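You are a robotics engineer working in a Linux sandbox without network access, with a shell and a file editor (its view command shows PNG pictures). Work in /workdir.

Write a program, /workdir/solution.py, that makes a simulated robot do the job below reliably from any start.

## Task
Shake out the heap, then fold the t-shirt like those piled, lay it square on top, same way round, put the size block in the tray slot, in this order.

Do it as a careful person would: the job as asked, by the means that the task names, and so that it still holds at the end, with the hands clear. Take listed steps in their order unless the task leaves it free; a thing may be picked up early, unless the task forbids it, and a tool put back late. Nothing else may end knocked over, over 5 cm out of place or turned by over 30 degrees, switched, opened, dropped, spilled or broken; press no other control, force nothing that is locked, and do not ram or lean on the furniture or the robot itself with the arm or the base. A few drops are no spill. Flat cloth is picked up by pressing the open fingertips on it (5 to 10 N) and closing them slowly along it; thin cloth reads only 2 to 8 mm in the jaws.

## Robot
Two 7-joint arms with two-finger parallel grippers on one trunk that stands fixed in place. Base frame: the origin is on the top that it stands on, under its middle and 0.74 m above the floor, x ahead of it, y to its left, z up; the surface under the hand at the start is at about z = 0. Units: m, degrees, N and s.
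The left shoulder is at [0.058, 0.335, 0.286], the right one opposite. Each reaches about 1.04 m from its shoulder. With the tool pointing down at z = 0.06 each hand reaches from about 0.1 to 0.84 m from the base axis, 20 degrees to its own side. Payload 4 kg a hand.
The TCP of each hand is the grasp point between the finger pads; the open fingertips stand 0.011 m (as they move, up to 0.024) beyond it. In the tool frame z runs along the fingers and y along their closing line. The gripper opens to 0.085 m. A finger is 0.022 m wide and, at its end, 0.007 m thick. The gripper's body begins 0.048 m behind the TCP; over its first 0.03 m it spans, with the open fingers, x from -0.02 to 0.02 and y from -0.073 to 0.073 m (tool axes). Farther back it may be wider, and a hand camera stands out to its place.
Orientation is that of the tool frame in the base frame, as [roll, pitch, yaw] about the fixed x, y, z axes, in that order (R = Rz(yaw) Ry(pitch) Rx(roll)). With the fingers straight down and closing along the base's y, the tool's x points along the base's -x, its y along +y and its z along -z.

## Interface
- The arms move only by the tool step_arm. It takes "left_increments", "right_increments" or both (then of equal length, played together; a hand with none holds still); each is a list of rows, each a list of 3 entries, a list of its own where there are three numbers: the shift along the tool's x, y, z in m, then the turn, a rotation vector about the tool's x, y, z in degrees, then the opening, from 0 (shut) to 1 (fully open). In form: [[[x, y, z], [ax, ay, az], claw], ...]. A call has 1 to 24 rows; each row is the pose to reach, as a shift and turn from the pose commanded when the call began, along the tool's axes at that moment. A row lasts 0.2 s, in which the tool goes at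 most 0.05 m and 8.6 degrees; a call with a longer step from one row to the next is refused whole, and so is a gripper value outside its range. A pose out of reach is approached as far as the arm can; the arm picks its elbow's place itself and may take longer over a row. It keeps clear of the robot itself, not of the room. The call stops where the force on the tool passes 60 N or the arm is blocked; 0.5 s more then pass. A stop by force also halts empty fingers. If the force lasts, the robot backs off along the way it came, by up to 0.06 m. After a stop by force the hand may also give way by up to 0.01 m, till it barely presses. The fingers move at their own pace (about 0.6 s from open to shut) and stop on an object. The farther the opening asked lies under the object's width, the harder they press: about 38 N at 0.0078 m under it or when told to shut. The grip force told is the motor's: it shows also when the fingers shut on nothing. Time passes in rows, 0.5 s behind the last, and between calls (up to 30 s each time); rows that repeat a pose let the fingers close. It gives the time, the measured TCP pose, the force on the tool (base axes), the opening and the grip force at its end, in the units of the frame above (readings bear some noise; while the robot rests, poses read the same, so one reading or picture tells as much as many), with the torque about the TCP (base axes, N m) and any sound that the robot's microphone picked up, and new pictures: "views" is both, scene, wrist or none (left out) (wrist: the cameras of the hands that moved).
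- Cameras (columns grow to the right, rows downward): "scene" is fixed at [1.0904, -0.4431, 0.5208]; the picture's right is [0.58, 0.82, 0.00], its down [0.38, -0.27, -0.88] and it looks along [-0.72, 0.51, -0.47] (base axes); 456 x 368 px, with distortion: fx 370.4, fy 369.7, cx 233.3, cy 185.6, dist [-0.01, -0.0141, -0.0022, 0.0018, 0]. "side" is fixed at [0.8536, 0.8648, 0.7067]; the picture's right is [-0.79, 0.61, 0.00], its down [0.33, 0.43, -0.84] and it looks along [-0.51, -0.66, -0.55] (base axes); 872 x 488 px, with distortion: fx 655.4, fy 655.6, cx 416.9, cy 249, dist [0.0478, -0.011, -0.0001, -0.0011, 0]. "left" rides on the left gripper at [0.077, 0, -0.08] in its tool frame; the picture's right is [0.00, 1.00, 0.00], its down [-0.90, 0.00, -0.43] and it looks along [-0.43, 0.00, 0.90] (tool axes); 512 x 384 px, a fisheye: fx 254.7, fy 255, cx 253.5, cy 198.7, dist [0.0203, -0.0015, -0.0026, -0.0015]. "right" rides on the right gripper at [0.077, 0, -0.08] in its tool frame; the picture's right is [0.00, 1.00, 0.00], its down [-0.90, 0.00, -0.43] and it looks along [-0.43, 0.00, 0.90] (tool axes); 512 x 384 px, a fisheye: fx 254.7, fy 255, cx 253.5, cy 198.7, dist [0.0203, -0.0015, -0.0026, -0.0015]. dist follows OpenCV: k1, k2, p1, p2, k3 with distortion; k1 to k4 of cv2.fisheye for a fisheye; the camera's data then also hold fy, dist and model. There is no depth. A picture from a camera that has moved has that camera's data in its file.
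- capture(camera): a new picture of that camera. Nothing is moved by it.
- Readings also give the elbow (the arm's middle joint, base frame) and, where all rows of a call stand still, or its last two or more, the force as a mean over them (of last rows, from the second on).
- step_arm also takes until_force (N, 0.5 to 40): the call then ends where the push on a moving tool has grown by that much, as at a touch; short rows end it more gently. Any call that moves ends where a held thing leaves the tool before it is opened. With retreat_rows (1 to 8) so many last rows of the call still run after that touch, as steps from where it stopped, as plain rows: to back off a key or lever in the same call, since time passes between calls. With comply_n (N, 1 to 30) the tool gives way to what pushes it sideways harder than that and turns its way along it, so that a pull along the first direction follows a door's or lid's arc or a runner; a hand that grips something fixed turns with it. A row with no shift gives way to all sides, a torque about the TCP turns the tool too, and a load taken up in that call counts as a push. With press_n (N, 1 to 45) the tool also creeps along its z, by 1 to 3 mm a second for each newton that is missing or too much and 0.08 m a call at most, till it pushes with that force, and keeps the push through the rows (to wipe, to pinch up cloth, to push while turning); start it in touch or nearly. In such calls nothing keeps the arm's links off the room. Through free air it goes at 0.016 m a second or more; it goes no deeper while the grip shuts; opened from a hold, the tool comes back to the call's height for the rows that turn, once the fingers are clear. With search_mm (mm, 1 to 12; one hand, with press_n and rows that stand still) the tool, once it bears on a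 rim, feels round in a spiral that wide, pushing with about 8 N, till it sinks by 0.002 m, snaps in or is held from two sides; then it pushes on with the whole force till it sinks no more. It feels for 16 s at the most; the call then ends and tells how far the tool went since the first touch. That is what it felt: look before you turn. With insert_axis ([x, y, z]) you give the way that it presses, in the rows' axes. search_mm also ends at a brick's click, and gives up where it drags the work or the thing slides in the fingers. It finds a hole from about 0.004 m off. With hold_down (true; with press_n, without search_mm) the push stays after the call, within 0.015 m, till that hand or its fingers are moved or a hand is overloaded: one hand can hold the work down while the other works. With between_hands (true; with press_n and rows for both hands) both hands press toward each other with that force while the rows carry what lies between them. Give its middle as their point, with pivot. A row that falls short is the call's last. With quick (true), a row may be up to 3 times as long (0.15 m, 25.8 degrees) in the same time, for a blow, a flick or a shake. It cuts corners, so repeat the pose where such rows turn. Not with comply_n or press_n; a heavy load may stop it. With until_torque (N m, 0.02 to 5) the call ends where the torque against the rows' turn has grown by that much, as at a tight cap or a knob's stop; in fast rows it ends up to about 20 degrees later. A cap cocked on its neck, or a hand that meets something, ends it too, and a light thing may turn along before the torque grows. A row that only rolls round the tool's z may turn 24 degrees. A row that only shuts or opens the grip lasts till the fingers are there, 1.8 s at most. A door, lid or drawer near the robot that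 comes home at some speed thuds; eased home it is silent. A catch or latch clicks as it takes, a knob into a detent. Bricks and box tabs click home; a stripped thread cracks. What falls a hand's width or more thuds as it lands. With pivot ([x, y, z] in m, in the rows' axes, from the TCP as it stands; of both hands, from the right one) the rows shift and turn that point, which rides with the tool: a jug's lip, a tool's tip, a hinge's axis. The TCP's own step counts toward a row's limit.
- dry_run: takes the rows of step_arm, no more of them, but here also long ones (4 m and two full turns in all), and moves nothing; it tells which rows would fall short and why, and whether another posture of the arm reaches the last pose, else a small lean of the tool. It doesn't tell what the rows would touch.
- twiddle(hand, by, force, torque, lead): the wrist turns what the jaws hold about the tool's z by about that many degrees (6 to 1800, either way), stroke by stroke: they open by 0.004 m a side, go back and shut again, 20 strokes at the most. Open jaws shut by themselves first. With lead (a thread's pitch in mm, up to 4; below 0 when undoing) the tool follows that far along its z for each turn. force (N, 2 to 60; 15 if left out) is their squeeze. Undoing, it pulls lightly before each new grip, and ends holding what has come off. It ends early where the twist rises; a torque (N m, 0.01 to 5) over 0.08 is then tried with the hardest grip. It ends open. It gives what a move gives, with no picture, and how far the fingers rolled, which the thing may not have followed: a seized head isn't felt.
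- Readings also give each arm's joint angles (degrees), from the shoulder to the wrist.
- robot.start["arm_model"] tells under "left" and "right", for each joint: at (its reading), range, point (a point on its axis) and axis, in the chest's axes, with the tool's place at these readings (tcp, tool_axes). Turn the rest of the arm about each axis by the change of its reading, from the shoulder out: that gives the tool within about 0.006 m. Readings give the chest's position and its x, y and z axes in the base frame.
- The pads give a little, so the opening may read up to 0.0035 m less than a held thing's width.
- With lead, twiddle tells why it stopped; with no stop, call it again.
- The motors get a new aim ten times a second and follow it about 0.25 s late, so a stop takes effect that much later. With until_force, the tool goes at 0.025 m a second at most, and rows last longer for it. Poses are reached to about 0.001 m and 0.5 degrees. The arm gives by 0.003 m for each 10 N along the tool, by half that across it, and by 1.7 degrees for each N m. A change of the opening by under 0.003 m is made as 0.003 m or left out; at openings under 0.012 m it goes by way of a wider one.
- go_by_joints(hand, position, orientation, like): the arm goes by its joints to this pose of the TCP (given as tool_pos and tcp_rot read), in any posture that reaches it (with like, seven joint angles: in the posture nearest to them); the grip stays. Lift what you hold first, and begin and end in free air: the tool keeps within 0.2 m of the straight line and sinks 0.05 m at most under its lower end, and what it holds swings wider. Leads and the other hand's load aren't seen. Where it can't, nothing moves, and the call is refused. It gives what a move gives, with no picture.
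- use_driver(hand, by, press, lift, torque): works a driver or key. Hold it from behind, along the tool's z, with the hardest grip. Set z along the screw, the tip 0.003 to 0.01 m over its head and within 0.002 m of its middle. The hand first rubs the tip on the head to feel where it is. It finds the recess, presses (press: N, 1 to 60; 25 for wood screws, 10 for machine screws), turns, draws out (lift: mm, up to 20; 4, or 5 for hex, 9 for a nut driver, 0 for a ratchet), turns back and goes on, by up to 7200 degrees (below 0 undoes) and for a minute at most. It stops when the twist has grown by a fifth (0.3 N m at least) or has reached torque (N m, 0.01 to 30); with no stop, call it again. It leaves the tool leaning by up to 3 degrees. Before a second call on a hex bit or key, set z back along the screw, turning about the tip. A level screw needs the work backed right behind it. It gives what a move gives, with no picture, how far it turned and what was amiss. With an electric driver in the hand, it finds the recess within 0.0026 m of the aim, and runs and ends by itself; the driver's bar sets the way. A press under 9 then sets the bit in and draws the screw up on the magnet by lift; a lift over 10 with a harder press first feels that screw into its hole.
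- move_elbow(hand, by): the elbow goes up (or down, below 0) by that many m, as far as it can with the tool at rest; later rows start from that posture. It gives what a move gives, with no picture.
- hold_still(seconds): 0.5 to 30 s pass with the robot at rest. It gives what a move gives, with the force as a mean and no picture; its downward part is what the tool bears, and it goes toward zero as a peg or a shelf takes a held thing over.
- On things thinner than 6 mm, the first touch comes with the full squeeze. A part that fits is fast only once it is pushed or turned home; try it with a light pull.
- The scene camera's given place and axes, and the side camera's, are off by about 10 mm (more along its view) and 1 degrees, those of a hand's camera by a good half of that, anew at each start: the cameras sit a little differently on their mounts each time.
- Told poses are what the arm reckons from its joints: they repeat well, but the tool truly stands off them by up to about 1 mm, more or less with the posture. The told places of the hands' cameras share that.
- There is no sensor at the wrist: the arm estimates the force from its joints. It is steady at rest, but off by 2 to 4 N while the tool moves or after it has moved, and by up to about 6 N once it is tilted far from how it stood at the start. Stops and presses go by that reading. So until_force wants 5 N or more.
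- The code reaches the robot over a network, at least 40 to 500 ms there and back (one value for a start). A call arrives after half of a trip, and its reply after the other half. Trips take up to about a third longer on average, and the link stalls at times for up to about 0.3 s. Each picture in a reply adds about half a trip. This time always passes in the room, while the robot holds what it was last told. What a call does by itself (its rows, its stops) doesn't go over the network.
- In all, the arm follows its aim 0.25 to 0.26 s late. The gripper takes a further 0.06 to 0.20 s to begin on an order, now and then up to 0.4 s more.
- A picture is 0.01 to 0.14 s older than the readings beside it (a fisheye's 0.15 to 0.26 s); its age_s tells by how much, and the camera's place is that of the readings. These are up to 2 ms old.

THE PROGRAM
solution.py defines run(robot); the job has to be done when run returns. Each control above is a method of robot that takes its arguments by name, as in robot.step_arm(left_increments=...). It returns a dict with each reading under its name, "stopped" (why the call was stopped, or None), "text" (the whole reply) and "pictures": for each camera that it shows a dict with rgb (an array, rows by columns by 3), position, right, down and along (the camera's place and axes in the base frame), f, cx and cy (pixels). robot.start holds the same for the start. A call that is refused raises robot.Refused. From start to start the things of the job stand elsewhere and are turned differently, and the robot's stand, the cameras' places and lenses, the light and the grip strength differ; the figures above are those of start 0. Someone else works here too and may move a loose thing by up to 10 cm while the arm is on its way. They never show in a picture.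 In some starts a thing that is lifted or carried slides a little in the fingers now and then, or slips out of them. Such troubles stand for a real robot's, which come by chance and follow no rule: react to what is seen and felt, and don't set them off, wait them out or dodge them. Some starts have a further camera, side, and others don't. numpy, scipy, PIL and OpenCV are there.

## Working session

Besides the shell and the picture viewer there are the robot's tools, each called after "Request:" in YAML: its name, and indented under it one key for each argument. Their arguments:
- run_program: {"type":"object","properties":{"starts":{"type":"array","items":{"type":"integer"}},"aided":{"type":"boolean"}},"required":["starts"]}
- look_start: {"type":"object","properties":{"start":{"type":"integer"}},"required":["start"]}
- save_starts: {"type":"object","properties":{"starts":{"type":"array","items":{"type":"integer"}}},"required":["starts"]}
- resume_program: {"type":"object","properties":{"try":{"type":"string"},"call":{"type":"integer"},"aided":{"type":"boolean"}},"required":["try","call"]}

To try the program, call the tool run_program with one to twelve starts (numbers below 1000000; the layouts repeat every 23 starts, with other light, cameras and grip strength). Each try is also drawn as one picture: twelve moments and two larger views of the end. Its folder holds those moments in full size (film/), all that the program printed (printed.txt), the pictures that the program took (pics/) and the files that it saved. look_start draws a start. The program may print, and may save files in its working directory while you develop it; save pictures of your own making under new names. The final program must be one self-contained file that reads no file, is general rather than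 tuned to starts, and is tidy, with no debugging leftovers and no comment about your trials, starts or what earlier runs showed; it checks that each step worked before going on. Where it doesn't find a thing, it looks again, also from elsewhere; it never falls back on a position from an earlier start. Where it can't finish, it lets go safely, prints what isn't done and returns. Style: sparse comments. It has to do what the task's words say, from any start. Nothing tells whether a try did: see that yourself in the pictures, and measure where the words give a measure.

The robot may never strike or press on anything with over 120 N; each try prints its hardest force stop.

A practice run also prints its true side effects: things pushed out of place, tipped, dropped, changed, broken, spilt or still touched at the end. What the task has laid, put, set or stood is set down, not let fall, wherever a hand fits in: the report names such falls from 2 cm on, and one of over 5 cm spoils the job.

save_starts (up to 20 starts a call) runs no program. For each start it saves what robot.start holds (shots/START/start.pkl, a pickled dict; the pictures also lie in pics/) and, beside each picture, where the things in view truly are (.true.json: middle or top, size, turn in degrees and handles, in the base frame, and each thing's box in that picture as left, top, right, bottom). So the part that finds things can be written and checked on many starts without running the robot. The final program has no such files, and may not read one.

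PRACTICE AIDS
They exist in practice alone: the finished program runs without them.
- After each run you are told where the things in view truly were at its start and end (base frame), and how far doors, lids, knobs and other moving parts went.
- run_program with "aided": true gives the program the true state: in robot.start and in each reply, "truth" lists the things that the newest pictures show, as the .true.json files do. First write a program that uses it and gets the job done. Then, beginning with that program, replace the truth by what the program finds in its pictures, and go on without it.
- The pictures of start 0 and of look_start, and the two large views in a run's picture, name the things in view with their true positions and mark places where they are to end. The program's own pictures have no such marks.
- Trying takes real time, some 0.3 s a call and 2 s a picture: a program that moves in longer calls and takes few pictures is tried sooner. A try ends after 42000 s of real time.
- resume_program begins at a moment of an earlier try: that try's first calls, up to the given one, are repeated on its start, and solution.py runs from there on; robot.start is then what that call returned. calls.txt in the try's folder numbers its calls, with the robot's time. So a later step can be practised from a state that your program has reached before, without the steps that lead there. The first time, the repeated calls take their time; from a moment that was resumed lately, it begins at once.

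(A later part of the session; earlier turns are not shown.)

```bash
cd /workdir && sed -n 1,620p solution.py
```

```text
"""Shake out a t-shirt, fold it, lay it on its pile and put the size block in the tray's slot."""
from collections import namedtuple

import cv2
import numpy as np
from scipy import ndimage
from scipy.optimize import least_squares
from scipy.spatial.transform import Rotation

HANDS = ("left", "right")
OTHER = {"left": "right", "right": "left"}
SIDE = {"left": 1, "right": -1}
SHOULDER = {"left": np.array([0.06, 0.33]), "right": np.array([0.06, -0.33])}
SHOULDER_Z, UPPER_ARM, FOREARM, HAND = 0.286, 0.4208, 0.3143, 0.3335
TIP = 0.024  # shut fingertips beyond the TCP
ATTEMPTS, PATIENCE = 8, 750  # at the shirt; seconds after which no new one is begun

TRAY_HALF, TRAY_Z = np.array([0.1625, 0.125]), 0.014
SLOT_OFFSET, SLOT_Z = 0.134, 0.004
PILE_Z = 0.046
BLOCK = np.array([0.09, 0.034, 0.022])

# Half the shirt's outline, from the back of the neck: (towards the collar, to the side).
HALF_OUTLINE = np.array([
    (0.0, 0.0), (0.003, 0.03), (0.014, 0.051), (0.002, 0.065), (-0.029, 0.141), (-0.056, 0.2),
    (-0.096, 0.255), (-0.175, 0.197), (-0.165, 0.157), (-0.42, 0.155), (-0.42, 0.0)])
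LENGTH, HALF_WIDTH = 0.42, 0.155


class Trouble(Exception):
    """A step did not work."""


def require(condition, complaint):
    if not condition:
        raise Trouble(complaint)


# ---------------------------------------------------------------- plane geometry

def norm(v):
    return np.linalg.norm(v, axis=-1)


def unit(v):
    return np.asarray(v, float) / (norm(v) + 1e-12)


def heading(v):
    return np.degrees(np.arctan2(v[1], v[0]))


def ray(angle):
    return np.array([np.cos(np.radians(angle)), np.sin(np.radians(angle))])


def nearest(angle, to, period=360.0):
    return angle + period * np.round((to - angle) / period)


class Frame(namedtuple("Frame", "origin angle")):
    """A place and a direction on the table."""

    def world(self, points):
        return self.origin + np.asarray(points, float) @ np.array([ray(self.angle), ray(self.angle + 90)])

    def local(self, points):
        return (points - self.origin) @ np.array([ray(self.angle), ray(self.angle + 90)]).T

    def moved(self, along=0.0, across=0.0, turn=0.0):
        return Frame(self.world((along, across)), self.angle + turn)


def box_around(points):
    """The smallest rectangle: its frame, along the long side, and its size."""
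    centre, size, angle = cv2.minAreaRect(np.float32(points * 1000))
    if size[0] < size[1]:
        size, angle = size[::-1], angle + 90
    return Frame(np.array(centre) / 1000, angle), np.array(size) / 1000


def box_distance(local, half, radius=0.0):
    d = np.abs(local) - half + radius
    return norm(np.maximum(d, 0)) + np.minimum(d.max(-1), 0) - radius


def resample(line, step):
    s = np.r_[0, np.cumsum(norm(np.diff(line, axis=0)))]
    t = np.linspace(0, s[-1], int(s[-1] / step) + 2)
    return np.stack([np.interp(t, s, c) for c in line.T], -1)


class Grid:
    """A square map around a place on the table."""

    def __init__(self, centre, half, step):
        self.corner, self.step = np.asarray(centre) - half, step
        t = np.arange(0, 2 * half, step)
        self.xy = self.corner + np.stack(np.meshgrid(t, t, indexing="ij"), -1)

    def sample(self, image, points, outside=0.0):
        index = np.moveaxis((points - self.corner) / self.step, -1, 0)
        return ndimage.map_coordinates(image, index, order=1, cval=outside)

    def depth(self, mask):
        """Signed distance to the mask's edge, positive inside."""
        return (ndimage.distance_transform_edt(mask) - ndimage.distance_transform_edt(~mask)
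                - np.where(mask, 0.5, -0.5)) * self.step

    def opened(self, mask, radius):
        return cv2.morphologyEx(np.uint8(mask), cv2.MORPH_OPEN, self._disc(radius)) > 0

    def closed(self, mask, radius):
        return cv2.morphologyEx(np.uint8(mask), cv2.MORPH_CLOSE, self._disc(radius)) > 0

    def _disc(self, radius):
        return cv2.getStructuringElement(cv2.MORPH_ELLIPSE, (2 * max(1, round(radius / self.step)) + 1,) * 2)

    def blobs(self, mask, least):
        """Connected parts of at least this area, the largest first."""
        _, labels, stats, _ = cv2.connectedComponentsWithStats(np.uint8(mask), connectivity=4)
        areas = stats[1:, cv2.CC_STAT_AREA] * self.step ** 2
        return [labels == i + 1 for i in np.argsort(-areas) if areas[i] >= least]

    def hull(self, mask):
        out = np.zeros(mask.shape, np.uint8)
        return cv2.fillConvexPoly(out, cv2.convexHull(cv2.findNonZero(np.uint8(mask))), 1) > 0


# ---------------------------------------------------------------- pictures

class View:
    """A hand camera's picture, with its colours taken relative to the table's."""

    def __init__(self, picture, mount=np.zeros(6)):
        self.picture, self.mount = picture, mount
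        rgb = cv2.GaussianBlur(picture["rgb"].astype(np.float32), (0, 0), 0.7) + 3
        level = np.log(rgb[..., 1])
        rough = cv2.blur(np.abs(level - cv2.GaussianBlur(level, (0, 0), 3)), (7, 7))
        red, green, blue = np.moveaxis(rgb, -1, 0)
        plain = (rough < 0.02) & (green > 70) & (green > 0.73 * red) & (blue > 0.5 * red) & (blue < 0.96 * green)
        self.rgb = rgb / (np.median(rgb[plain], axis=0) if plain.sum() > 500 else np.float32([200, 185, 145]))
        self.rough = rough

    def pose(self, mount=None):
        mount = self.mount if mount is None else mount
        axes = np.array([self.picture[k] for k in ("right", "down", "along")]).T
        return self.picture["position"] + axes @ mount[:3], axes @ Rotation.from_rotvec(mount[3:]).as_matrix()

    def _bend(self, t):
        k = self.picture["dist"]
        return 1 + k[0] * t ** 2 + k[1] * t ** 4 + k[2] * t ** 6 + k[3] * t ** 8

    def pixels(self, xy, z):
        p = self.picture
        position, axes = self.pose()
        v = (np.concatenate([xy, np.full(xy.shape[:-1] + (1,), z)], -1) - position) @ axes
        r = norm(v[..., :2]) + 1e-9
        t = np.arctan2(r, v[..., 2])
        uv = v[..., :2] * (t * self._bend(t) / r)[..., None] * (p["f"], p["fy"]) + (p["cx"], p["cy"])
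        rows, columns = self.rgb.shape[:2]
        return uv, (t < 1.05) & (uv > 2).all(-1) & (uv < (columns - 3, rows - 3)).all(-1)

    def places(self, uv, z, mount=None):
        p = self.picture
        d = (uv - (p["cx"], p["cy"])) / (p["f"], p["fy"])
        t = r = norm(d) + 1e-9
        for _ in range(4):
            t = r / self._bend(t)
        position, axes = self.pose(mount)
        rays = np.c_[d * (np.sin(t) / r)[:, None], np.cos(t)] @ axes.T
        return position[:2] + rays[:, :2] * ((z - position[2]) / rays[:, 2:])

    def plan(self, grid, z, image=None):
        """The picture as seen from above at height z; zero where it shows nothing."""
        uv, seen = self.pixels(grid.xy, z)
        out = cv2.remap(np.float32(self.rgb if image is None else image), np.float32(uv), None, cv2.INTER_LINEAR)
        out[~seen] = 0
        return out

    def colour(self, kind):
        red, green, blue = np.moveaxis(self.rgb, -1, 0)
        if kind == "cloth":
            return (blue < 0.6 * red) & (green < 0.85 * red) & (red > 0.2)
        if kind == "tray":
            return (blue > 1.3 * red) & (blue > green) & (green > 1.05 * red) & (blue > 0.13) & (red < 0.8)
        if kind == "label":
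            return (blue > 1.055 * green) & (blue > 0.8) & (red > 0.68 * blue)
        if kind == "shaded label":
            return (blue > 1.05 * green) & (blue > 0.6) & (red > 0.82 * blue)
        if kind == "floor":
            return (np.abs(np.log(blue / red)) < 0.35) & (green > 0.2) & (self.rough > 0.035)
        return (np.abs(np.log(blue / red)) < 0.12) & (np.abs(np.log(green / red)) < 0.07) & (green > 0.5) & (self.rough < 0.035)

    def mask(self, kind, grid, z):
        return self.plan(grid, z, self.colour(kind)) > 0.5


# ---------------------------------------------------------------- finding things

ROOM = Grid((0.45, 0.1), 1.0, 0.005)


def map_table(views, tray):
    """How far each place of ROOM is inside the table's edge, and where the table is bare."""
    bare = np.zeros(ROOM.xy.shape[:2], bool)
    for view in views:
        for blob in ROOM.blobs(ROOM.opened(view.mask("table", ROOM, 0.0), 0.01), 0.03):
            bare |= blob
    tops = ROOM.blobs(bare, 0.2)
    if not tops:
        return None
    votes = sum(view.plan(ROOM, 0.0, 1.0 * view.colour("table") - view.colour("floor")) for view in views)
    votes[box_distance(tray.local(ROOM.xy), TRAY_HALF) < 0.02] = 1
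    votes, middle, grid = np.clip(votes, -1, 1) - 0.1, ROOM.xy[tops[0]].mean(0), Grid((0, 0), 1.0, 0.008)

    def turned(angle):
        return ROOM.sample(votes, Frame(middle, angle).world(grid.xy), -0.1)

    def sharpness(image):
        return sum(np.sum(np.diff(image.sum(axis)) ** 2) for axis in (0, 1))

    angle = max(range(90), key=lambda angle: sharpness(turned(angle)))
    image, centre = turned(angle), len(grid.xy) // 2
    spans = np.array([(centre - 20, centre + 20)] * 2)
    for axis in (0, 1, 0, 1):
        total = np.cumsum(np.moveaxis(image, axis, 0)[:, slice(*spans[1 - axis])].sum(1))
        spans[axis] = total[:centre].argmin(), centre + total[centre:].argmax()
    low, high = (spans.T + 0.5 - centre) * grid.step
    inside = 0.012 - box_distance(Frame(middle, angle).local(ROOM.xy) - (low + high) / 2, (high - low) / 2)
    return inside, bare & (inside > 0)


def rough_tray(views):
    """The tray's frame, and whether all of it shows."""
    blue, cloth = (np.any([view.mask(kind, ROOM, TRAY_Z) for view in views], axis=0) for kind in ("tray", "cloth"))
    blue = ROOM.opened(blue, 0.005)
    trays = [blob & blue for blob in ROOM.blobs(ROOM.closed(blue | cloth, 0.01), 0.02)]
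    trays = [tray for tray in trays if tray.sum() * ROOM.step ** 2 > 0.008 and (ROOM.hull(tray) & cloth).sum() > 400]
    if not trays:
        return None, False
    frame, size = box_around(ROOM.xy[max(trays, key=np.sum)])
    return frame, np.abs(size - 2 * TRAY_HALF).max() < 0.03


def rim_pixels(view, tray, search):
    """Pixels on the tray's outline, looked for this far to each side of where it should be."""
    steps = np.linspace(-search, search, 41)
    found = []
    for side in range(4):
        out, half = TRAY_HALF[side % 2], TRAY_HALF[1 - side % 2] - 0.025
        across = np.stack(np.meshgrid(out + steps, np.linspace(-half, half, 25)), -1)
        uv, seen = view.pixels(tray.moved(turn=90 * side).world(across), TRAY_Z)
        red, blue = (cv2.remap(np.float32(image), np.float32(uv), None, cv2.INTER_LINEAR)
                     for image in (view.rgb[..., 0], view.colour("tray")))
        table = cv2.remap(np.float32(view.rgb[..., 2] > 0.45), np.float32(uv), None, cv2.INTER_LINEAR)
        rise = ndimage.gaussian_filter1d(red, 1.5, order=1)
        for i, k in enumerate(rise.argmax(1)):
            if seen[i].all() and 3 < k < 37 and blue[i, :k].max() > 0.9 and blue[i, k + 3:].max() < 0.5 and table[i, k + 3] > 0.9:
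                weights = np.maximum(rise[i] - 0.6 * rise[i, k], 0)
                found.append(weights @ uv[i] / weights.sum())
    return np.reshape(found, (-1, 2))


def fit_tray(views, tray, tray_slack=0.05, mount_slack=0.2):
    """The tray's place from its outline; with slack in the camera's mount, the views get that corrected too."""
    mount = views[0].mount
    slack = np.r_[np.array([1, 1, 300]) * tray_slack, 0.001, 0.001, np.repeat([0.003, 0.0055], 3) * mount_slack]
    for search in (0.018 + 0.022 * mount_slack, 0.014, 0.008):
        rims = [(view, rim_pixels(view, tray, search)) for view in views]
        on_sides = np.concatenate([np.abs(tray.local(view.places(uv, TRAY_Z))) > TRAY_HALF - 0.024 for view, uv in rims])
        if on_sides.sum(0).min() < 4:
            return None

        def misses(x):
            change = x * slack
            gaps = [np.minimum(*(box_distance(tray.moved(*change[:3]).local(view.places(uv, z, mount + change[5:])), TRAY_HALF + change[3:5])
                                 for z in (0.002, TRAY_Z))) for view, uv in rims]
            return np.r_[np.concatenate(gaps) / 0.001, x]

        fit = least_squares(misses, np.zeros(11), loss="soft_l1", x_scale="jac")
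        tray = tray.moved(*(fit.x * slack)[:3])
        for view in views:
            view.mount = mount + (fit.x * slack)[5:]
    return tray if np.median(np.abs(fit.fun[:-11])) < 1.5 else None


def collar_strength(view, neck, z):
    """How much darker than its surroundings the seam of a front neckline is, below this neck."""
    grid = Grid(neck.origin, 0.14, 0.001)
    level = np.log(view.plan(grid, z)[..., 0] + 0.02)
    line = cv2.GaussianBlur(level, (0, 0), 4) - cv2.GaussianBlur(level, (0, 0), 1.5)
    t = np.radians(np.linspace(-55, 55, 40))
    return max(np.percentile(grid.sample(line, neck.world(np.c_[bottom + 0.06 * (1 - np.cos(t)), side + 0.06 * np.sin(t)])), 30)
               for bottom in np.arange(-0.075, -0.038, 0.001) for side in np.arange(-0.012, 0.013, 0.002))


def stack_mask(view, tray, z):
    """A map around the tray, and on it the cloth that lies on the tray."""
    grid = Grid(tray.origin, 0.3, 0.0015)
    on_tray = box_distance(tray.local(grid.xy), TRAY_HALF) < 0
    blobs = grid.blobs(grid.opened(view.mask("cloth", grid, z), 0.003), 0.02)
    return grid, next((blob for blob in blobs if (blob & on_tray).sum() * grid.step ** 2 > 0.02), None)


def find_pile(view, tray):
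    """The pile's middle, pointing to its collar, and its size."""
    grid, mask = stack_mask(view, tray, PILE_Z - 0.004)
    if mask is None:
        return None
    pile, size = box_around(grid.xy[mask])
    ends = [pile, pile.moved(turn=180)]
    return max(ends, key=lambda end: collar_strength(view, end.moved(size[0] / 2 - 0.012), PILE_Z)), size


def top_pattern(view, pile, margin=0.0):
    """The fine shading of the pile's top."""
    grid, half = Grid(pile.origin, 0.16, 0.001), np.array([0.085, 0.065]) + margin
    level = np.log(view.plan(grid, PILE_Z)[..., 0] + 0.02)
    detail = cv2.GaussianBlur(level, (0, 0), 1.5) - cv2.GaussianBlur(level, (0, 0), 5)
    return grid.sample(detail, pile.world(np.stack(np.meshgrid(*(np.arange(-h, h, grid.step) for h in half)), -1)))


def find_block(view, around, reach, floor=0.0):
    """The block's frame if it lies at about this height, and the height that its label's size gives."""
    grid, z = Grid(around, reach, max(0.0007, reach / 300)), floor + BLOCK[2]
    for kind in ("label", "shaded label"):
        for blob in grid.blobs(grid.opened(grid.closed(view.mask(kind, grid, z), 0.005), 0.003), 0.0018):
            frame, size = box_around(grid.xy[blob])
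            if (np.abs(size - BLOCK[:2]).max() < 0.009 and blob.sum() * grid.step ** 2 > 0.75 * size.prod()
                    and min(norm(frame.origin - foot) for foot in SHOULDER.values()) > 0.09):
                return frame, floor + (view.pose()[0][2] - z) * (1 - (BLOCK[0] + 0.001) / size[0])
    return None, None


def block_end(view, hand, z):
< truncated 94 characters >side."""
    along, across = np.arange(0.012, 0.09, 0.0005), np.linspace(-0.013, 0.013, 14)
    uv, seen = view.pixels(hand.world(np.stack(np.meshgrid(-along, across), -1)), z)
    rgb = cv2.remap(np.float32(view.rgb), np.float32(uv), None, cv2.INTER_LINEAR)
    white = (rgb[..., 2] > 1.02 * rgb[..., 1]) & (rgb[..., 0] > 0.68 * rgb[..., 2]) & (rgb[..., 0] > 0.4) & seen
    rows = ndimage.binary_closing(np.pad(white.mean(0) > 0.25, 4, "edge"), np.ones(4))[4:-4]
    return along[rows.argmin()] if rows[0] and not rows.all() else None


def both_sides(half):
    return np.r_[half[::-1] * (1, -1), half]


TOP_EDGE = np.r_[resample(both_sides(HALF_OUTLINE[:6]), 0.01), resample(both_sides(HALF_OUTLINE[:4]), 0.005)]
NECK_EDGE = resample(both_sides(np.r_[HALF_OUTLINE[:4], [(-0.004, 0.08)]]), 0.004)
HEM_EDGE = resample(both_sides(np.r_[HALF_OUTLINE[:8:-1], [(-0.25, HALF_WIDTH)]]), 0.015)
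CHEST = np.array([(x, y) for x in (-0.06, -0.1, -0.14) for y in (-0.06, 0, 0.06)])


class Cloth:
    """The shirt's silhouette."""

    def __init__(self, view, grid, mask):
        self.view, self.grid, self.mask = view, grid, mask
        self.points, self.inside = grid.xy[mask], grid.depth(mask)
        self.centre = self.points.mean(0)

    def depth(self, points):
        return self.grid.sample(self.inside, points, -1)

    def farthest(self, xy):
        reach = norm(self.points - xy)
        return self.points[reach > reach.max() - 0.004].mean(0)

    def nearest(self, xy):
        return self.points[norm(self.points - xy).argmin()]

    def inwards(self, xy):
        """The direction from a tip into the cloth."""
        reach = norm(self.points - xy)
        return unit(self.points[reach < reach.min() + 0.045].mean(0) - xy)

    def fit(self, edge, guess=None):
        """The neck's frame that lays these points on the outline, and their mean miss."""
        def misses(origins, angle):
            turned = Frame(np.zeros(2), angle).world
            return np.concatenate([self.depth(origins + turned(edge)), np.minimum(self.depth(origins + turned(CHEST)), 0)], -1)

        def cost(values):
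            return np.minimum(np.abs(values), 0.02).sum(-1) / len(edge)

        starts = [np.r_[guess.origin, guess.angle]] if guess else []
        if not guess:
            rim = self.grid.xy[self.mask & (self.inside < self.grid.step)][::2]
            for angle in range(0, 360, 4):
                costs = cost(misses(rim[:, None], angle))
                starts.append(np.r_[rim[costs.argmin()], angle, costs.min()])
            starts = sorted(starts, key=lambda start: start[3])[:6]
        fits = [least_squares(lambda x: misses(x[:2], x[2]), start[:3], loss="cauchy", f_scale=0.003, x_scale=(1, 1, 300)) for start in starts]
        best = min(fits, key=lambda fit: cost(fit.fun))
        return Frame(best.x[:2], best.x[2]), cost(best.fun)


def find_cloth(view, table, tray, around, z=0.006):
    """The shirt on the table, cut off at the edge if it runs into something of its colour beyond."""
    grid = Grid(around, 0.55, 0.002)
    inside = ROOM.sample(table, grid.xy, -1)
    cloth = grid.opened(view.mask("cloth", grid, z) & (box_distance(tray.local(grid.xy), TRAY_HALF) > 0), 0.003)
    blobs = [blob for blob in grid.blobs(cloth, 0.008) if np.mean(inside[blob] > 0) > 0.7]
    blobs = blobs or grid.blobs(cloth & (inside > 0.02), 0.008)
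    return Cloth(view, grid, ndimage.binary_fill_holes(blobs[0])) if blobs else None

# ---------------------------------------------------------------- the arms
# A hand's pose is (x, y, z of the shut fingertips, yaw, lean x, lean y, opening); the lean is
# the angle from straight down, in the direction that the fingers point. Pairs are (left, right).

# The hand as balls (x, y, z in the tool's axes from the fingertips, radius): fingers, knuckles,
# palm, camera, the bar above the camera, wrist.
HAND_BALLS = np.array([
    (0, 0, -0.045, 0.028), (0, 0.04, -0.095, 0.026), (0, -0.04, -0.095, 0.026), (0, 0, -0.14, 0.044),
    (0.078, 0, -0.12, 0.024), (0.058, 0.03, -0.178, 0.022), (0.058, -0.03, -0.178, 0.022),
    (0, 0, -0.2, 0.046), (0, 0, -0.265, 0.048), (0, 0, -HAND, 0.058)])
RADII = np.r_[HAND_BALLS[:, 3], [0.05] * 3, [0.06] * 5]
# The robot's fixed parts as (frame, half size, height).
FIXED = [(Frame(np.array([-0.02, 0.0]), 0), np.array([0.078, 0.033]), 0.105),
         (Frame(np.array([-0.03, 0.0]), 0), np.array([0.04, 0.02]), 1.0),
         *((Frame(foot, 0), np.array([0.045, 0.045]), 0.33) for foot in SHOULDER.values())]
MARGIN = 0.012


def tool_axes(pose):
    flat = np.reshape(pose, (-1, pose.shape[-1]))
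    tilt = Rotation.from_rotvec(np.c_[flat[:, 5], -flat[:, 4], 0 * flat[:, 0]], degrees=True)
    spin = Rotation.from_rotvec(flat[:, 3:4] * (0, 0, 1), degrees=True)
    return ((tilt * spin).as_matrix() * (-1, 1, -1)).reshape(pose.shape[:-1] + (3, 3))


def easy_yaw(hand, xy):
    """The yaw at which the last joint stands in the middle of its range."""
    return heading(np.moveaxis(xy - SHOULDER[hand], -1, 0)) - 180


def arm_model(hand, pose):
    """The arm's balls with its elbow up, and by how much the pose lies beyond its joints' reach."""
    axes = tool_axes(pose)
    balls = pose[..., None, :3] + HAND_BALLS[:, :3] @ np.swapaxes(axes, -1, -2)
    shoulder, wrist = np.r_[SHOULDER[hand], SHOULDER_Z], balls[..., -1, :]
    span = norm(wrist - shoulder)[..., None]
    line = (wrist - shoulder) / span
    up = (0, 0, 1) - line * line[..., 2:]
    along = np.minimum((UPPER_ARM ** 2 - FOREARM ** 2 + span ** 2) / (2 * span), UPPER_ARM)
    elbow = shoulder + along * line + np.sqrt(UPPER_ARM ** 2 - along ** 2) * up / norm(up)[..., None]
    links = [wrist + t * (elbow - wrist) for t in (0.25, 0.5, 0.75, 1)] + [elbow + t * (shoulder - elbow) for t in (0.25, 0.5, 0.75, 1)]
    bend = np.sum((wrist - elbow) * axes[..., 2], -1) / FOREARM
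    beyond = np.stack([span[..., 0] - 0.715, 0.265 - span[..., 0], 0.17 - norm(wrist[..., :2] - SHOULDER[hand]),
                       (-0.3 - bend) / 4], -1)
    return np.concatenate([balls, np.stack(links, -2)], -2), np.maximum(beyond, 0)


def strains(pair, boxes):
    """All that is wrong with a pair of poses, in metres."""
    (left, far_left), (right, far_right) = (arm_model(hand, pair[..., i, :]) for i, hand in enumerate(HANDS))
    squares = np.sum(left ** 2, -1)[..., None] + np.sum(right ** 2, -1)[..., None, :] - 2 * left @ np.swapaxes(right, -1, -2)
    overlap = RADII[:, None] + RADII + MARGIN - np.sqrt(np.maximum(squares, 0))
    hands = np.concatenate([arm[..., :len(HAND_BALLS), :] for arm in (left, right)], -2)
    gaps = [hands[..., 2]] + [norm(np.maximum(np.stack([box_distance(frame.local(hands[..., :2]), half), hands[..., 2] - top], -1), 0))
                              for frame, half, top in boxes]
    touch = np.tile(HAND_BALLS[:, 3], 2) + 0.006 - np.min(gaps, axis=0)
    return np.concatenate([far_left, far_right, norm(np.maximum(overlap, 0)), np.maximum(touch, 0)], -1)


def relax(pairs, boxes, moving=(1, 1), level=0.0):
    """Lean the hands from these poses just as far as reach and clearance ask; also gives what that costs.

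    Where level is 1 the fingers' closing line is kept level.
    """
    wish, pairs = pairs[..., 4:6].copy(), pairs.copy()
    closing = np.stack([-np.sin(np.radians(pairs[..., 3])), np.cos(np.radians(pairs[..., 3]))], -1)
    level = np.asarray(level, float)[..., None]

    def misses(p):
        lean = p[..., 4:6] - wish
        return np.concatenate([lean.reshape(lean.shape[:-2] + (4,)) / 15, np.sum(lean * closing, -1) * level,
                               strains(p, boxes) / 0.002], -1)

    nudges = np.zeros((5,) + (1,) * (pairs.ndim - 2) + pairs.shape[-2:])
    for k in range(4):
        nudges[k + 1, ..., k // 2, 4 + k % 2] = 0.2 * moving[k // 2]
    best, least = pairs.copy(), np.full(pairs.shape[:-2], np.inf)
    for limit in (15, 15, 15, 10, 8, 5, 3, 2, 1, 0.5, 0):
        r = misses(pairs + nudges)
        cost = np.sum(r[0] ** 2, -1)
        best, least = np.where((cost < least)[..., None, None], pairs, best), np.minimum(cost, least)
        if least.max() < 1e-9:
            break
        slope = np.moveaxis((r[1:] - r[0]) / 0.2, 0, -2)
        change = -np.linalg.solve(slope @ np.swapaxes(slope, -1, -2) + 0.002 * np.eye(4), slope @ r[0][..., None])[..., 0]
        change *= np.minimum(1, limit / (norm(change)[..., None] + 1e-9))
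        pairs[..., 4:6] += change.reshape(wish.shape)
    return best, least


def at(xy=(None, None), z=None, yaw=None, claw=None, lean=(None, None)):
    """A waypoint. What is left out stays as it is; the lean is then the least that will do."""
    return np.array([*xy, z, yaw, *lean, claw], float)


class Arms:
    def __init__(self, robot):
        self.robot, self.state = robot, robot.start
        self.claw = {hand: min(1.0, self.width(hand) / 0.085) * (self.width(hand) > 0.02) for hand in HANDS}
        self.boxes = list(FIXED)

    def width(self, hand):
        return self.state[hand + "_gripper_width"]

    def holds(self, hand):
        return self.claw[hand] == 0 and self.width(hand) > 0.001

    def axes(self, hand):
        return Rotation.from_euler("xyz", self.state[hand + "_tcp_rot"], degrees=True).as_matrix()

    def pose(self, hand):
        axes = self.axes(hand)
        tip = self.state[hand + "_tool_pos"] + TIP * axes[:, 2]
        lean = unit(axes[:2, 2]) * np.degrees(np.arccos(np.clip(-axes[2, 2], -1, 1)))
        yaw = heading(Rotation.from_rotvec([lean[1], -lean[0], 0], degrees=True).inv().apply(-axes[:, 0]))
        wrist = tip[:2] - HAND * axes[:2, 2]
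        yaw = nearest(yaw, easy_yaw(hand, wrist) - SIDE[hand] * self.state[hand + "_joint angles"][6])
        return np.r_[tip, yaw, lean, self.claw[hand]]

    def pair(self):
        return np.array([self.pose(hand) for hand in HANDS])

    def play(self, rows, hands, **options):
        for first in range(0, len(rows), 24):
            paths, call = {hand: rows[first:first + 24, HANDS.index(hand)] for hand in hands}, {}
            for hand, path in paths.items():
                axes = self.axes(hand)
                goals = tool_axes(path)
                shifts = (path[:, :3] - TIP * goals[..., 2] - self.state[hand + "_tool_pos"]) @ axes
                turns = Rotation.from_matrix(axes.T @ goals).as_rotvec(degrees=True)
                call[hand + "_increments"] = [[s.tolist(), t.tolist(), float(np.clip(c, 0, 1))] for s, t, c in zip(shifts, turns, path[:, 6])]
            try:
                self.state = self.robot.step_arm(**call, **options)
            except self.robot.Refused:
                return False
            self.claw.update({hand: path[-1, 6] for hand, path in paths.items()})
            if self.state["stopped"]:
                return False
        return True

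    def route(self, ways, pace):
        """Rows through the waypoints; pace 1 is the most that a plain row may do."""
        moving = [hand in ways for hand in HANDS]
        corners = [self.pair()]
        for k in range(max(map(len, ways.values()))):
            goal = np.array([ways[hand][k] if k < len(ways.get(hand, ())) else at() for hand in HANDS])
            shifted = ~np.isnan(goal[:, :3]).all(1)
            goal[shifted, 4:6] = np.nan_to_num(goal[shifted, 4:6])
            corners.append(np.where(np.isnan(goal), corners[-1], goal))
            if shifted.any():
                corners[-1] = relax(corners[-1], self.boxes, shifted)[0]
        corners = np.array(corners)
        t = np.linspace(0, 1, 9)[:, None, None]
        legs = corners[:-1, None] + t * np.diff(corners, axis=0)[:, None]
        legs[:, 1:-1] = relax(legs[:, 1:-1], self.boxes, moving)[0]
        rows = []
        for leg in legs:
            step = np.diff(leg, axis=0)
            turn = 1.06 * norm(step[..., 3:6])
            effort = np.maximum((norm(step[..., :3]) + TIP * np.radians(norm(step[..., 4:6]))) / 0.048, turn / 8.3).max(1) / pace
            done = np.r_[0, np.cumsum(effort + 1e-6)]
            marks = np.linspace(0, done[-1], int(np.ceil(done[-1])) + 1)[1:]
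            rows.append(np.stack([np.interp(marks, done, column) for column in leg.reshape(9, -1).T], -1))
        return np.concatenate(rows).reshape(-1, 2, 7)

    def move(self, pace=1.0, until_force=None, **ways):
        """Move the named hands through their waypoints together; says whether nothing stopped them."""
        ways = {hand: np.atleast_2d(way) for hand, way in ways.items()}
        options = {"until_force": until_force} if until_force else {"quick": True} if pace > 1 else {}
        return self.play(self.route(ways, pace), list(ways), **options)

    def unwind(self, hand, xy, z):
        """Go there by the joints, into the posture with the elbow up and the camera outwards."""
        pair = self.pair()
        i = HANDS.index(hand)
        pair[i] = at(xy, z, -180, 1, (0, 0))
        pose = relax(pair, self.boxes, np.eye(2)[i])[0][i]
        axes, balls = tool_axes(pose), arm_model(hand, pose)[0]
        wrist, elbow = balls[len(HAND_BALLS) - 1], balls[len(HAND_BALLS) + 3]
        outwards = easy_yaw(hand, wrist[:2]) + 180
        slopes = [np.degrees(np.arctan2(link[:2] @ ray(outwards), link[2]))
                  for link in (elbow - np.r_[SHOULDER[hand], SHOULDER_Z], wrist - elbow, axes[:, 2])]
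        like = [-SIDE[hand] * outwards, slopes[0], 0, slopes[1] - slopes[0], 0, (slopes[2] - slopes[1]) % 360, SIDE[hand] * outwards]
        try:
            self.state = self.robot.go_by_joints(hand=hand, position=(pose[:3] - TIP * axes[:, 2]).tolist(), like=np.array(like).tolist(),
                                                 orientation=Rotation.from_matrix(axes).as_euler("xyz", degrees=True).tolist())
        except self.robot.Refused:
            self.move(2, **{hand: pose})

    def pinch(self, poses, opening, press):
        """Press the open fingertips on the cloth and close them along it."""
        ways = {}
        for hand, pose in poses.items():
            start = back_off(np.r_[pose[:6], opening], 0.002 + 0.011 * np.tan(np.radians(norm(pose[4:6]))))
            near = back_off(start, 0.035)
            ways[hand] = [at(near[:2], pose[2] + 0.11, near[3], opening, near[4:6]), near, start]
        self.move(2.3, **{hand: way[:2] for hand, way in ways.items()})
        self.move(**{hand: way[2] for hand, way in ways.items()})
        rows = np.tile(self.pair(), (9, 1, 1))
        rows[:, :, 6] = opening * np.array([1, 1, 1, 1, 0.75, 0.5, 0.25, 0, 0])[:, None]
        self.play(rows, list(poses), press_n=press)

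    def choose(self, stages, closing=None, level=(1,), yaws=None):
        """The best poses at the first of some stages, and what they cost.

        A stage gives each hand that takes part its (x, y, z, turn since the first stage).
        closing gives the direction in which a hand's fingers had best close.
        """
        hands = list(stages[0])
        options = []
        for hand in HANDS:
            if hand not in hands:
```

```bash
cd /workdir && sed -n 620,940p solution.py
```

```text
            if hand not in hands:
                options.append([(self.pose(hand)[3], 0.0)])
                continue
            ease = np.array([easy_yaw(hand, stage[hand][:2]) - stage[hand][3] for stage in stages])
            wanted = closing[hand] - 90 if closing else 0.0
            tried = np.arange(-540, 90, yaws or 22.5) + wanted % (yaws or 22.5)
            twist = np.abs(tried[:, None] - ease).max(1)
            cost = (twist / 100) ** 2 + np.maximum(twist - 150, 0) ** 2 / 50 + 10 * bool(closing) * np.sin(np.radians(tried - wanted)) ** 2
            options.append([(tried[k], cost[k]) for k in np.argsort(cost)[:9]])
        combos = np.array([(left, right) for left in options[0] for right in options[1]])
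        pairs = np.tile(self.pair(), (len(combos), len(stages), 1, 1))
        for hand in hands:
            i = HANDS.index(hand)
            pairs[:, :, i, :4] = [stage[hand] for stage in stages]
            pairs[:, :, i, 3] += combos[:, i, :1]
            pairs[:, :, i, 4:6] = 0
        flat = np.r_[level, np.zeros(len(stages) - len(level))]
        pairs, cost = relax(pairs, self.boxes, [hand in hands for hand in HANDS], flat)
        cost = cost[:, 0] + cost[:, 1:].sum(1) * 0.3 + combos[..., 1].sum(1)
        return {hand: pairs[cost.argmin(), 0, HANDS.index(hand)] for hand in hands}, cost.min()


def back_off(pose, distance):
    """The pose drawn back along the fingers."""
    return np.r_[pose[:3] - distance * tool_axes(pose)[:, 2], pose[3:]]


# ---------------------------------------------------------------- looking round

class Cell:
    """What is known about the table, and the looks that find it out."""

    def __init__(self, robot):
        self.robot, self.arms = robot, Arms(robot)
        self.mount = {hand: np.zeros(6) for hand in HANDS}
        self.table = self.bare = self.tray = self.block = None
        self.pile = self.pile_size = self.pile_top = None

    def snap(self, hand):
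        return View(self.robot.capture(camera=hand)["pictures"][hand], self.mount[hand])

    def viewpoint(self, hand, xy, distance, turn=0.0):
        """The most upright pose that has this place in the clear middle of the hand's picture."""
        outwards = unit(xy - SHOULDER[hand])
        poses = np.array([[0, 0, 0, easy_yaw(hand, xy) + turn, *(lean * outwards), 1] for lean in range(-40, 50, 2)], float)
        poses[:, :3] = np.r_[xy, 0] - tool_axes(poses) @ (0.077 - 0.13 * distance, 0, distance - 0.104)
        cost = norm(poses[:, 4:6]) + 5000 * arm_model(hand, poses)[1].sum(1)
        return poses[cost.argmin()]

    def rest(self, hand):
        """A pose that is out of the way."""
        return at((0.36, 0.68 if hand == "left" else -0.42), 0.36, -150 if hand == "left" else -190, 1)

    def clear_hands(self):
        self.arms.move(2, **{hand: [at(z=max(self.arms.pose(hand)[2], 0.18)), self.rest(hand)] for hand in HANDS})

    def look(self, hand, xy, distance, turn=0.0):
        """Look at a place; the other hand makes way unless it holds something."""
        ways = {hand: [self.viewpoint(hand, np.asarray(xy), distance, turn), at()]}
        if not self.arms.holds(OTHER[hand]):
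            ways[OTHER[hand]] = [self.rest(OTHER[hand])]
        low = [h for h in ways if self.arms.pose(h)[2] < 0.13]
        for h in ways if low else ():
            ways[h].insert(0, at(z=0.15) if h in low else at())
        self.arms.move(2.3, **ways)
        return self.snap(hand)

    def survey(self):
        views = []
        for hand in HANDS:
            self.arms.unwind(hand, (0.5, 0.42 if hand == "left" else -0.3), 0.4)
        for x, yaw in ((0.5, -180), (0.33, -135), (0.58, -225)):
            self.arms.move(2.3, left=[at((x, 0.42), 0.4, -360 - yaw), at()], right=[at((x, -0.25), 0.4, yaw), at()])
            views += [self.snap(hand) for hand in HANDS]
            tray = len(views) > 2 and rough_tray(views)[0]
            if tray and map_table(views, tray):
                break
        else:
            raise Trouble("the table with the tray was not found")
        views += self.calibrate(tray)
        views.append(self.look("left", self.tray.origin, 0.45))
        if fit_tray(views[-1:], self.tray, tray_slack=0.001, mount_slack=1):
            self.mount["left"] = views[-1].mount
        self.table, self.bare = map_table(views, self.tray)
        self.block = next(filter(None, (find_block(view, self.tray.origin, 0.5)[0] for view in views[::-1])), None)
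        view = self.look_at_pile()
        self.pile_top = top_pattern(view, self.pile)

    def calibrate(self, tray):
        """Look at the tray with the wrist turned three ways, to learn how the camera is mounted."""
        for distance in (0.46, 0.55, 0.42):
            views = [self.look("right", tray.origin, distance)]
            seen, whole = rough_tray(views)
            tray = seen or tray
            if whole:
                views += [self.look("right", tray.origin, 0.36, turn) for turn in (-85, 85)]
                self.tray = fit_tray(views, tray, mount_slack=1)
                if self.tray:
                    self.mount["right"] = views[0].mount
                    return views
        raise Trouble("the tray could not be measured")

    def look_at_pile(self):
        for distance, turn in ((0.42, 0), (0.55, 40), (0.55, -40)):
            view = self.look("right", self.tray.origin, distance, turn)
            tray, whole = rough_tray([view])
            tray = fit_tray([view], tray) if whole else None
            found = tray and find_pile(view, tray)
            if found:
                self.pile, self.pile_size = found
                slot_is_ahead = tray.local(self.pile.origin)[0] < 0
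                self.tray = tray.moved(turn=0 if slot_is_ahead else 180)
                return view
            self.tray = rough_tray([view])[0] or self.tray
        raise Trouble("the pile was not found")

    def follow_tray(self, view):
        """Measure the tray anew; the pile goes with it. Says whether it was seen."""
        tray = fit_tray([view], self.tray)
        if not tray:
            seen, whole = rough_tray([view])
            tray = whole and fit_tray([view], Frame(seen.origin, nearest(seen.angle, self.tray.angle, 180)))
        if tray:
            self.tray, self.pile = tray, tray.moved(*self.tray.local(self.pile.origin), self.pile.angle - self.tray.angle)
        return bool(tray)

    def look_at_stack(self):
        """A view of the pile if something has been laid on it since the first look."""
        view = self.look("right", self.pile.origin, 0.42)
        self.follow_tray(view)
        likeness = cv2.matchTemplate(top_pattern(view, self.pile, 0.008), self.pile_top, cv2.TM_CCOEFF_NORMED).max()
        return view if likeness < 0.55 else None


# ---------------------------------------------------------------- handling cloth

class ClothHands:
    def __init__(self, cell):
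        self.cell, self.arms = cell, cell.arms
        corners = cell.tray.world(TRAY_HALF * [(1, 1), (1, -1), (-1, 1), (-1, -1)])
        self.lane = max(corners[:, 1].max() + 0.27, 0.0)  # the y along which the table is free

    def shut(self):
        return [hand for hand in HANDS if self.arms.claw[hand] == 0]

    def see(self, xy, z=0.006, distance=0.55):
        """The shirt, from above."""
        cell = self.cell
        places = [(0.42, 0.35), (0.42, 0.0), (0.42, 0.65)]
        for _ in range(5):
            view = cell.look("left", xy + 0.07 * distance * unit(xy - SHOULDER["left"]), distance)
            cloth = find_cloth(view, cell.table, cell.tray, xy, z)
            if cloth and norm(cloth.centre - xy) < 0.11:
                return cloth
            if not cloth and not places:
                break
            xy = cloth.centre if cloth else np.array(places.pop(0))
        raise Trouble("the shirt was not found")

    def find_room(self, cloth, outline, wish):
        """The frame near the wished one in which this outline has the table to itself."""
        cell = self.cell
        free = ROOM.closed(cell.bare | cloth.view.mask("table", ROOM, 0.0) | (cloth.depth(ROOM.xy) > -0.015), 0.01)
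        free &= (cell.table > 0) & (box_distance(cell.tray.local(ROOM.xy), TRAY_HALF) > 0)
        if cell.block:
            free &= box_distance(cell.block.local(ROOM.xy), BLOCK[:2] / 2) > 0.01
        room, outline = ROOM.depth(free), resample(outline, 0.02)

        def cost(frame):
            tight = max(0.03 - ROOM.sample(room, frame.world(outline), -1).min(), 0)
            return 15 * tight + norm((frame.origin - wish.origin) * (2, 1)) + abs(frame.angle - wish.angle) / 200

        return min((Frame(wish.origin + (x, y), wish.angle + turn) for x in np.arange(-0.05, 0.08, 0.01)
                    for y in np.arange(-0.045, 0.35, 0.015) for turn in (-10, 0, 10)), key=cost)

    def move(self, pace=1.0, **ways):
        arrived = self.arms.move(pace, **ways)
        require(all(map(self.arms.holds, self.shut())), "the shirt slipped from the fingers")
        require(arrived, f"an arm was stopped ({self.arms.state['stopped']})")

    def take(self, grips, stops=(), z=0.004, opening=0.5, press=7, yaws=None):
        """Pinch the cloth at these frames, closing along their x, with the wrists turned to suit the stops to come."""
        for hand in set(HANDS) - set(grips) - set(self.shut()):
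            if norm(self.arms.pose(hand)[:2] - grips[OTHER[hand]].origin) < 0.45:
                self.move(2.3, **{hand: self.cell.rest(hand)})
        stages = [{hand: np.r_[grip.origin, z, 0] for hand, grip in grips.items()}]
        for frame, height in stops:
            line = grips["left"].origin - grips["right"].origin
            turn = nearest(frame.angle + 90 - heading(line), 0)
            stages.append({hand: np.r_[frame.world((0, SIDE[hand] * norm(line) / 2)), height, turn] for hand in HANDS})
        poses, _ = self.arms.choose(stages, {hand: grip.angle for hand, grip in grips.items()}, yaws=yaws)
        self.arms.pinch(poses, opening, press)
        require(all(map(self.arms.holds, self.shut())), "the pinch caught no cloth")

    def release(self, hands, onwards=(0.0, 0.0), opening=0.4):
        """Open, brush on a little so that the pinched cloth falls flat, and rise straight up, opening wider."""
        ways = {}
        for hand in hands:
            pose = self.arms.pose(hand)
            z, lean = pose[2], pose[4:6]
            ways[hand] = [at(claw=opening), at(), at(pose[:2] + onwards, z + 0.003, lean=lean),
                          at(z=z + 0.03, claw=opening + 0.25, lean=lean), at(z=max(z + 0.03, 0.135), lean=lean)]
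        self.arms.move(**ways)

    def put_down(self):
        """Let go; a shirt that hangs from a hand is first lowered onto the free part of the table."""
        keeper = next((hand for hand in HANDS if self.arms.holds(hand) and self.arms.pose(hand)[2] > 0.08), None)
        self.release([hand for hand in HANDS if hand != keeper])
        if keeper:
            self.arms.move(2, **{keeper: [at(z=0.45), at((0.33, self.lane), 0.45)], OTHER[keeper]: self.cell.rest(OTHER[keeper])})
            self.arms.move(**{keeper: at((0.5, self.lane + 0.05), 0.05)})
            self.release([keeper], opening=0.7)

    def span(self):
        """The frame midway between the hands, with the left one on its left, and half their distance."""
        left, right = self.arms.pair()[:, :2]
        return Frame((left + right) / 2, heading(left - right) - 90), norm(left - right) / 2

    def carry(self, stops, half, pace=1.0, roll=0.0):
        """Take both hands through these (frame, height), half to each side of the frame, the fingers rolled inwards."""
        start = self.span()[0].angle
        self.move(pace, **{hand: [at(frame.world((0, SIDE[hand] * half)), z, self.arms.pose(hand)[3] + nearest(frame.angle - start, 0),
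                                     lean=roll * ray(frame.angle - SIDE[hand] * 90)) for frame, z in stops]
                           for hand in HANDS})


# ---------------------------------------------------------------- shaking the shirt out

class Spreading(ClothHands):
    """From a heap to the shirt lying flat on its back."""

    HOLD = np.array([-0.043, 0.13])  # where a shoulder is pinched, from the neck

    def grab(self, cloth):
        """Take the shirt by its middle with the left hand."""
        for _ in range(3):
            if len(cloth.points) * cloth.grid.step ** 2 > 0.05:
                break
            pose = self.arms.choose([{"left": np.r_[cloth.centre, 0.076, 0]}])[0]["left"]
            self.move(2.3, left=at(pose[:2], 0.17, pose[3], 0.8, pose[4:6]))
            self.arms.move(left=[np.r_[pose[:6], 0.8], at(claw=0), at()])
            if self.arms.holds("left"):
                return
            before, cloth = cloth.centre, self.see(cloth.centre, 0.04)
            if norm(cloth.centre - before) < 0.015:
                break
        middle = cloth.points[cloth.depth(cloth.points).argmax()]
        self.take({"left": Frame(middle, easy_yaw("left", middle) + 90)}, z=0.006)

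    def trail(self, hand, length, hang=False):
        """Lift the shirt in this hand and draw it out on the table; gives it and its far tip.

        With hang, it is first held clear of the table until it hangs straight.
        """
        other, side = OTHER[hand], SIDE[hand]
        end = self.lane + side * 0.25
        start, around = (0.4, end - side * length), np.array([0.41, end - side * 0.7 * length])
        lift = [at(start, length + 0.1), *[at()] * 8, at(start, length + 0.04)] if hang else [at(start, length + 0.026)]
        self.move(1 if hang else 2.3, **{hand: [at(z=0.22), *lift], other: [at(z=0.3), self.cell.rest(other)]})
        self.move(**{hand: [at((0.4, end - side * (length - 0.08)), length - 0.024), at((0.4, end), 0.046)],
                     other: [at(), self.cell.viewpoint(other, around - (0, side * 0.1), 0.45)]})
        cloth = find_cloth(self.cell.snap(other), self.cell.table, self.cell.tray, around)
        require(cloth, "the trailed shirt was not seen")
        return cloth, cloth.farthest(self.arms.pose(hand)[:2])

    def take_tip(self, hand, cloth, tip):
        inwards = cloth.inwards(tip)
        self.take({hand: Frame(tip + 0.018 * inwards, heading(inwards) + 90)})

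    def take_an_end(self, cloth, by_near_tip):
        """Get a corner into the right hand: the one that hung lowest before, or one that trails from the middle."""
        if by_near_tip:
            self.take_tip("right", cloth, cloth.farthest(cloth.centre + (1, 0)))
        else:
            self.grab(cloth)
            self.take_tip("right", *self.trail("left", 0.33))
            self.release(["left"], opening=0.7)

    def shake_and_lay(self, first, last, length, half):
        """Lift the shirt in both hands, shake it and draw it onto the table from the first frame to the last."""
        z, middle = length + 0.03, Frame(np.array([0.42, self.lane + 0.02]), last.angle)
        way = np.sign(first.local(last.origin)[0])
        up, down = (middle.moved(0.07), z + 0.05), (middle.moved(-0.04), z - 0.03)
        self.carry([(self.span()[0], 0.12), (middle, z)], half, 1.8)
        self.carry([up, up, down, down, up, up, (first, z), (first, z)], half, 2.3)
        self.carry([(first.moved(way * 0.05), z - 0.05), (last, 0.018)], half)
        self.release(HANDS, way * 0.015 * ray(last.angle))

    def open_up(self):
        """With one end in the right hand, find the opposite corner and lay the shirt out between the two."""
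        cloth, tip = self.trail("right", 0.45)
        if norm(tip - self.arms.pose("right")[:2]) < 0.43:
            cloth, tip = self.trail("right", 0.45, hang=True)
        self.take_tip("left", cloth, tip)
        first = Frame(np.array([0.22, self.lane]), 0.0)
        self.shake_and_lay(first, first.moved(0.4), 0.32, self.span()[1] + 0.007)
        return self.see(first.world((0.27, -0.03)))

    def is_face_up(self, neck):
        view = self.cell.look("left", neck.world((-0.03, 0)), 0.26)
        return collar_strength(view, neck, 0.004) > 0.008

    def lay_flat(self, cloth, neck, left_side):
        """Take the shirt by its shoulders, shake it and lay it on its back, the collar towards the robot."""
        down, out = self.HOLD
        grips = {hand: neck.moved(down, SIDE[hand] * left_side * out, SIDE[hand] * left_side * 22) for hand in HANDS}
        goal = self.find_room(cloth, (both_sides(HALF_OUTLINE) + (LENGTH / 2, 0)) * (-1, 0.9), Frame(np.array([0.44, 0.05]), 18))
        first, last, length = goal.moved(LENGTH / 2 + 0.04), goal.moved(-LENGTH / 2 - down), LENGTH + down
        self.take(grips, [(first, length), (last, 0.02)])
        self.shake_and_lay(first, last, length, out + 0.006)
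        return self.see(goal.origin), goal.moved(-LENGTH / 2, 0, 180)

    def run(self, cloth):
        """Gives the flat shirt and its neck."""
        for attempt in range(6):
            neck, miss = cloth.fit(TOP_EDGE)
            if miss > 0.0035:
                self.take_an_end(cloth, by_near_tip=attempt % 2)
                cloth = self.open_up()
                continue
            left_side = -1 if self.is_face_up(neck) else 1
```

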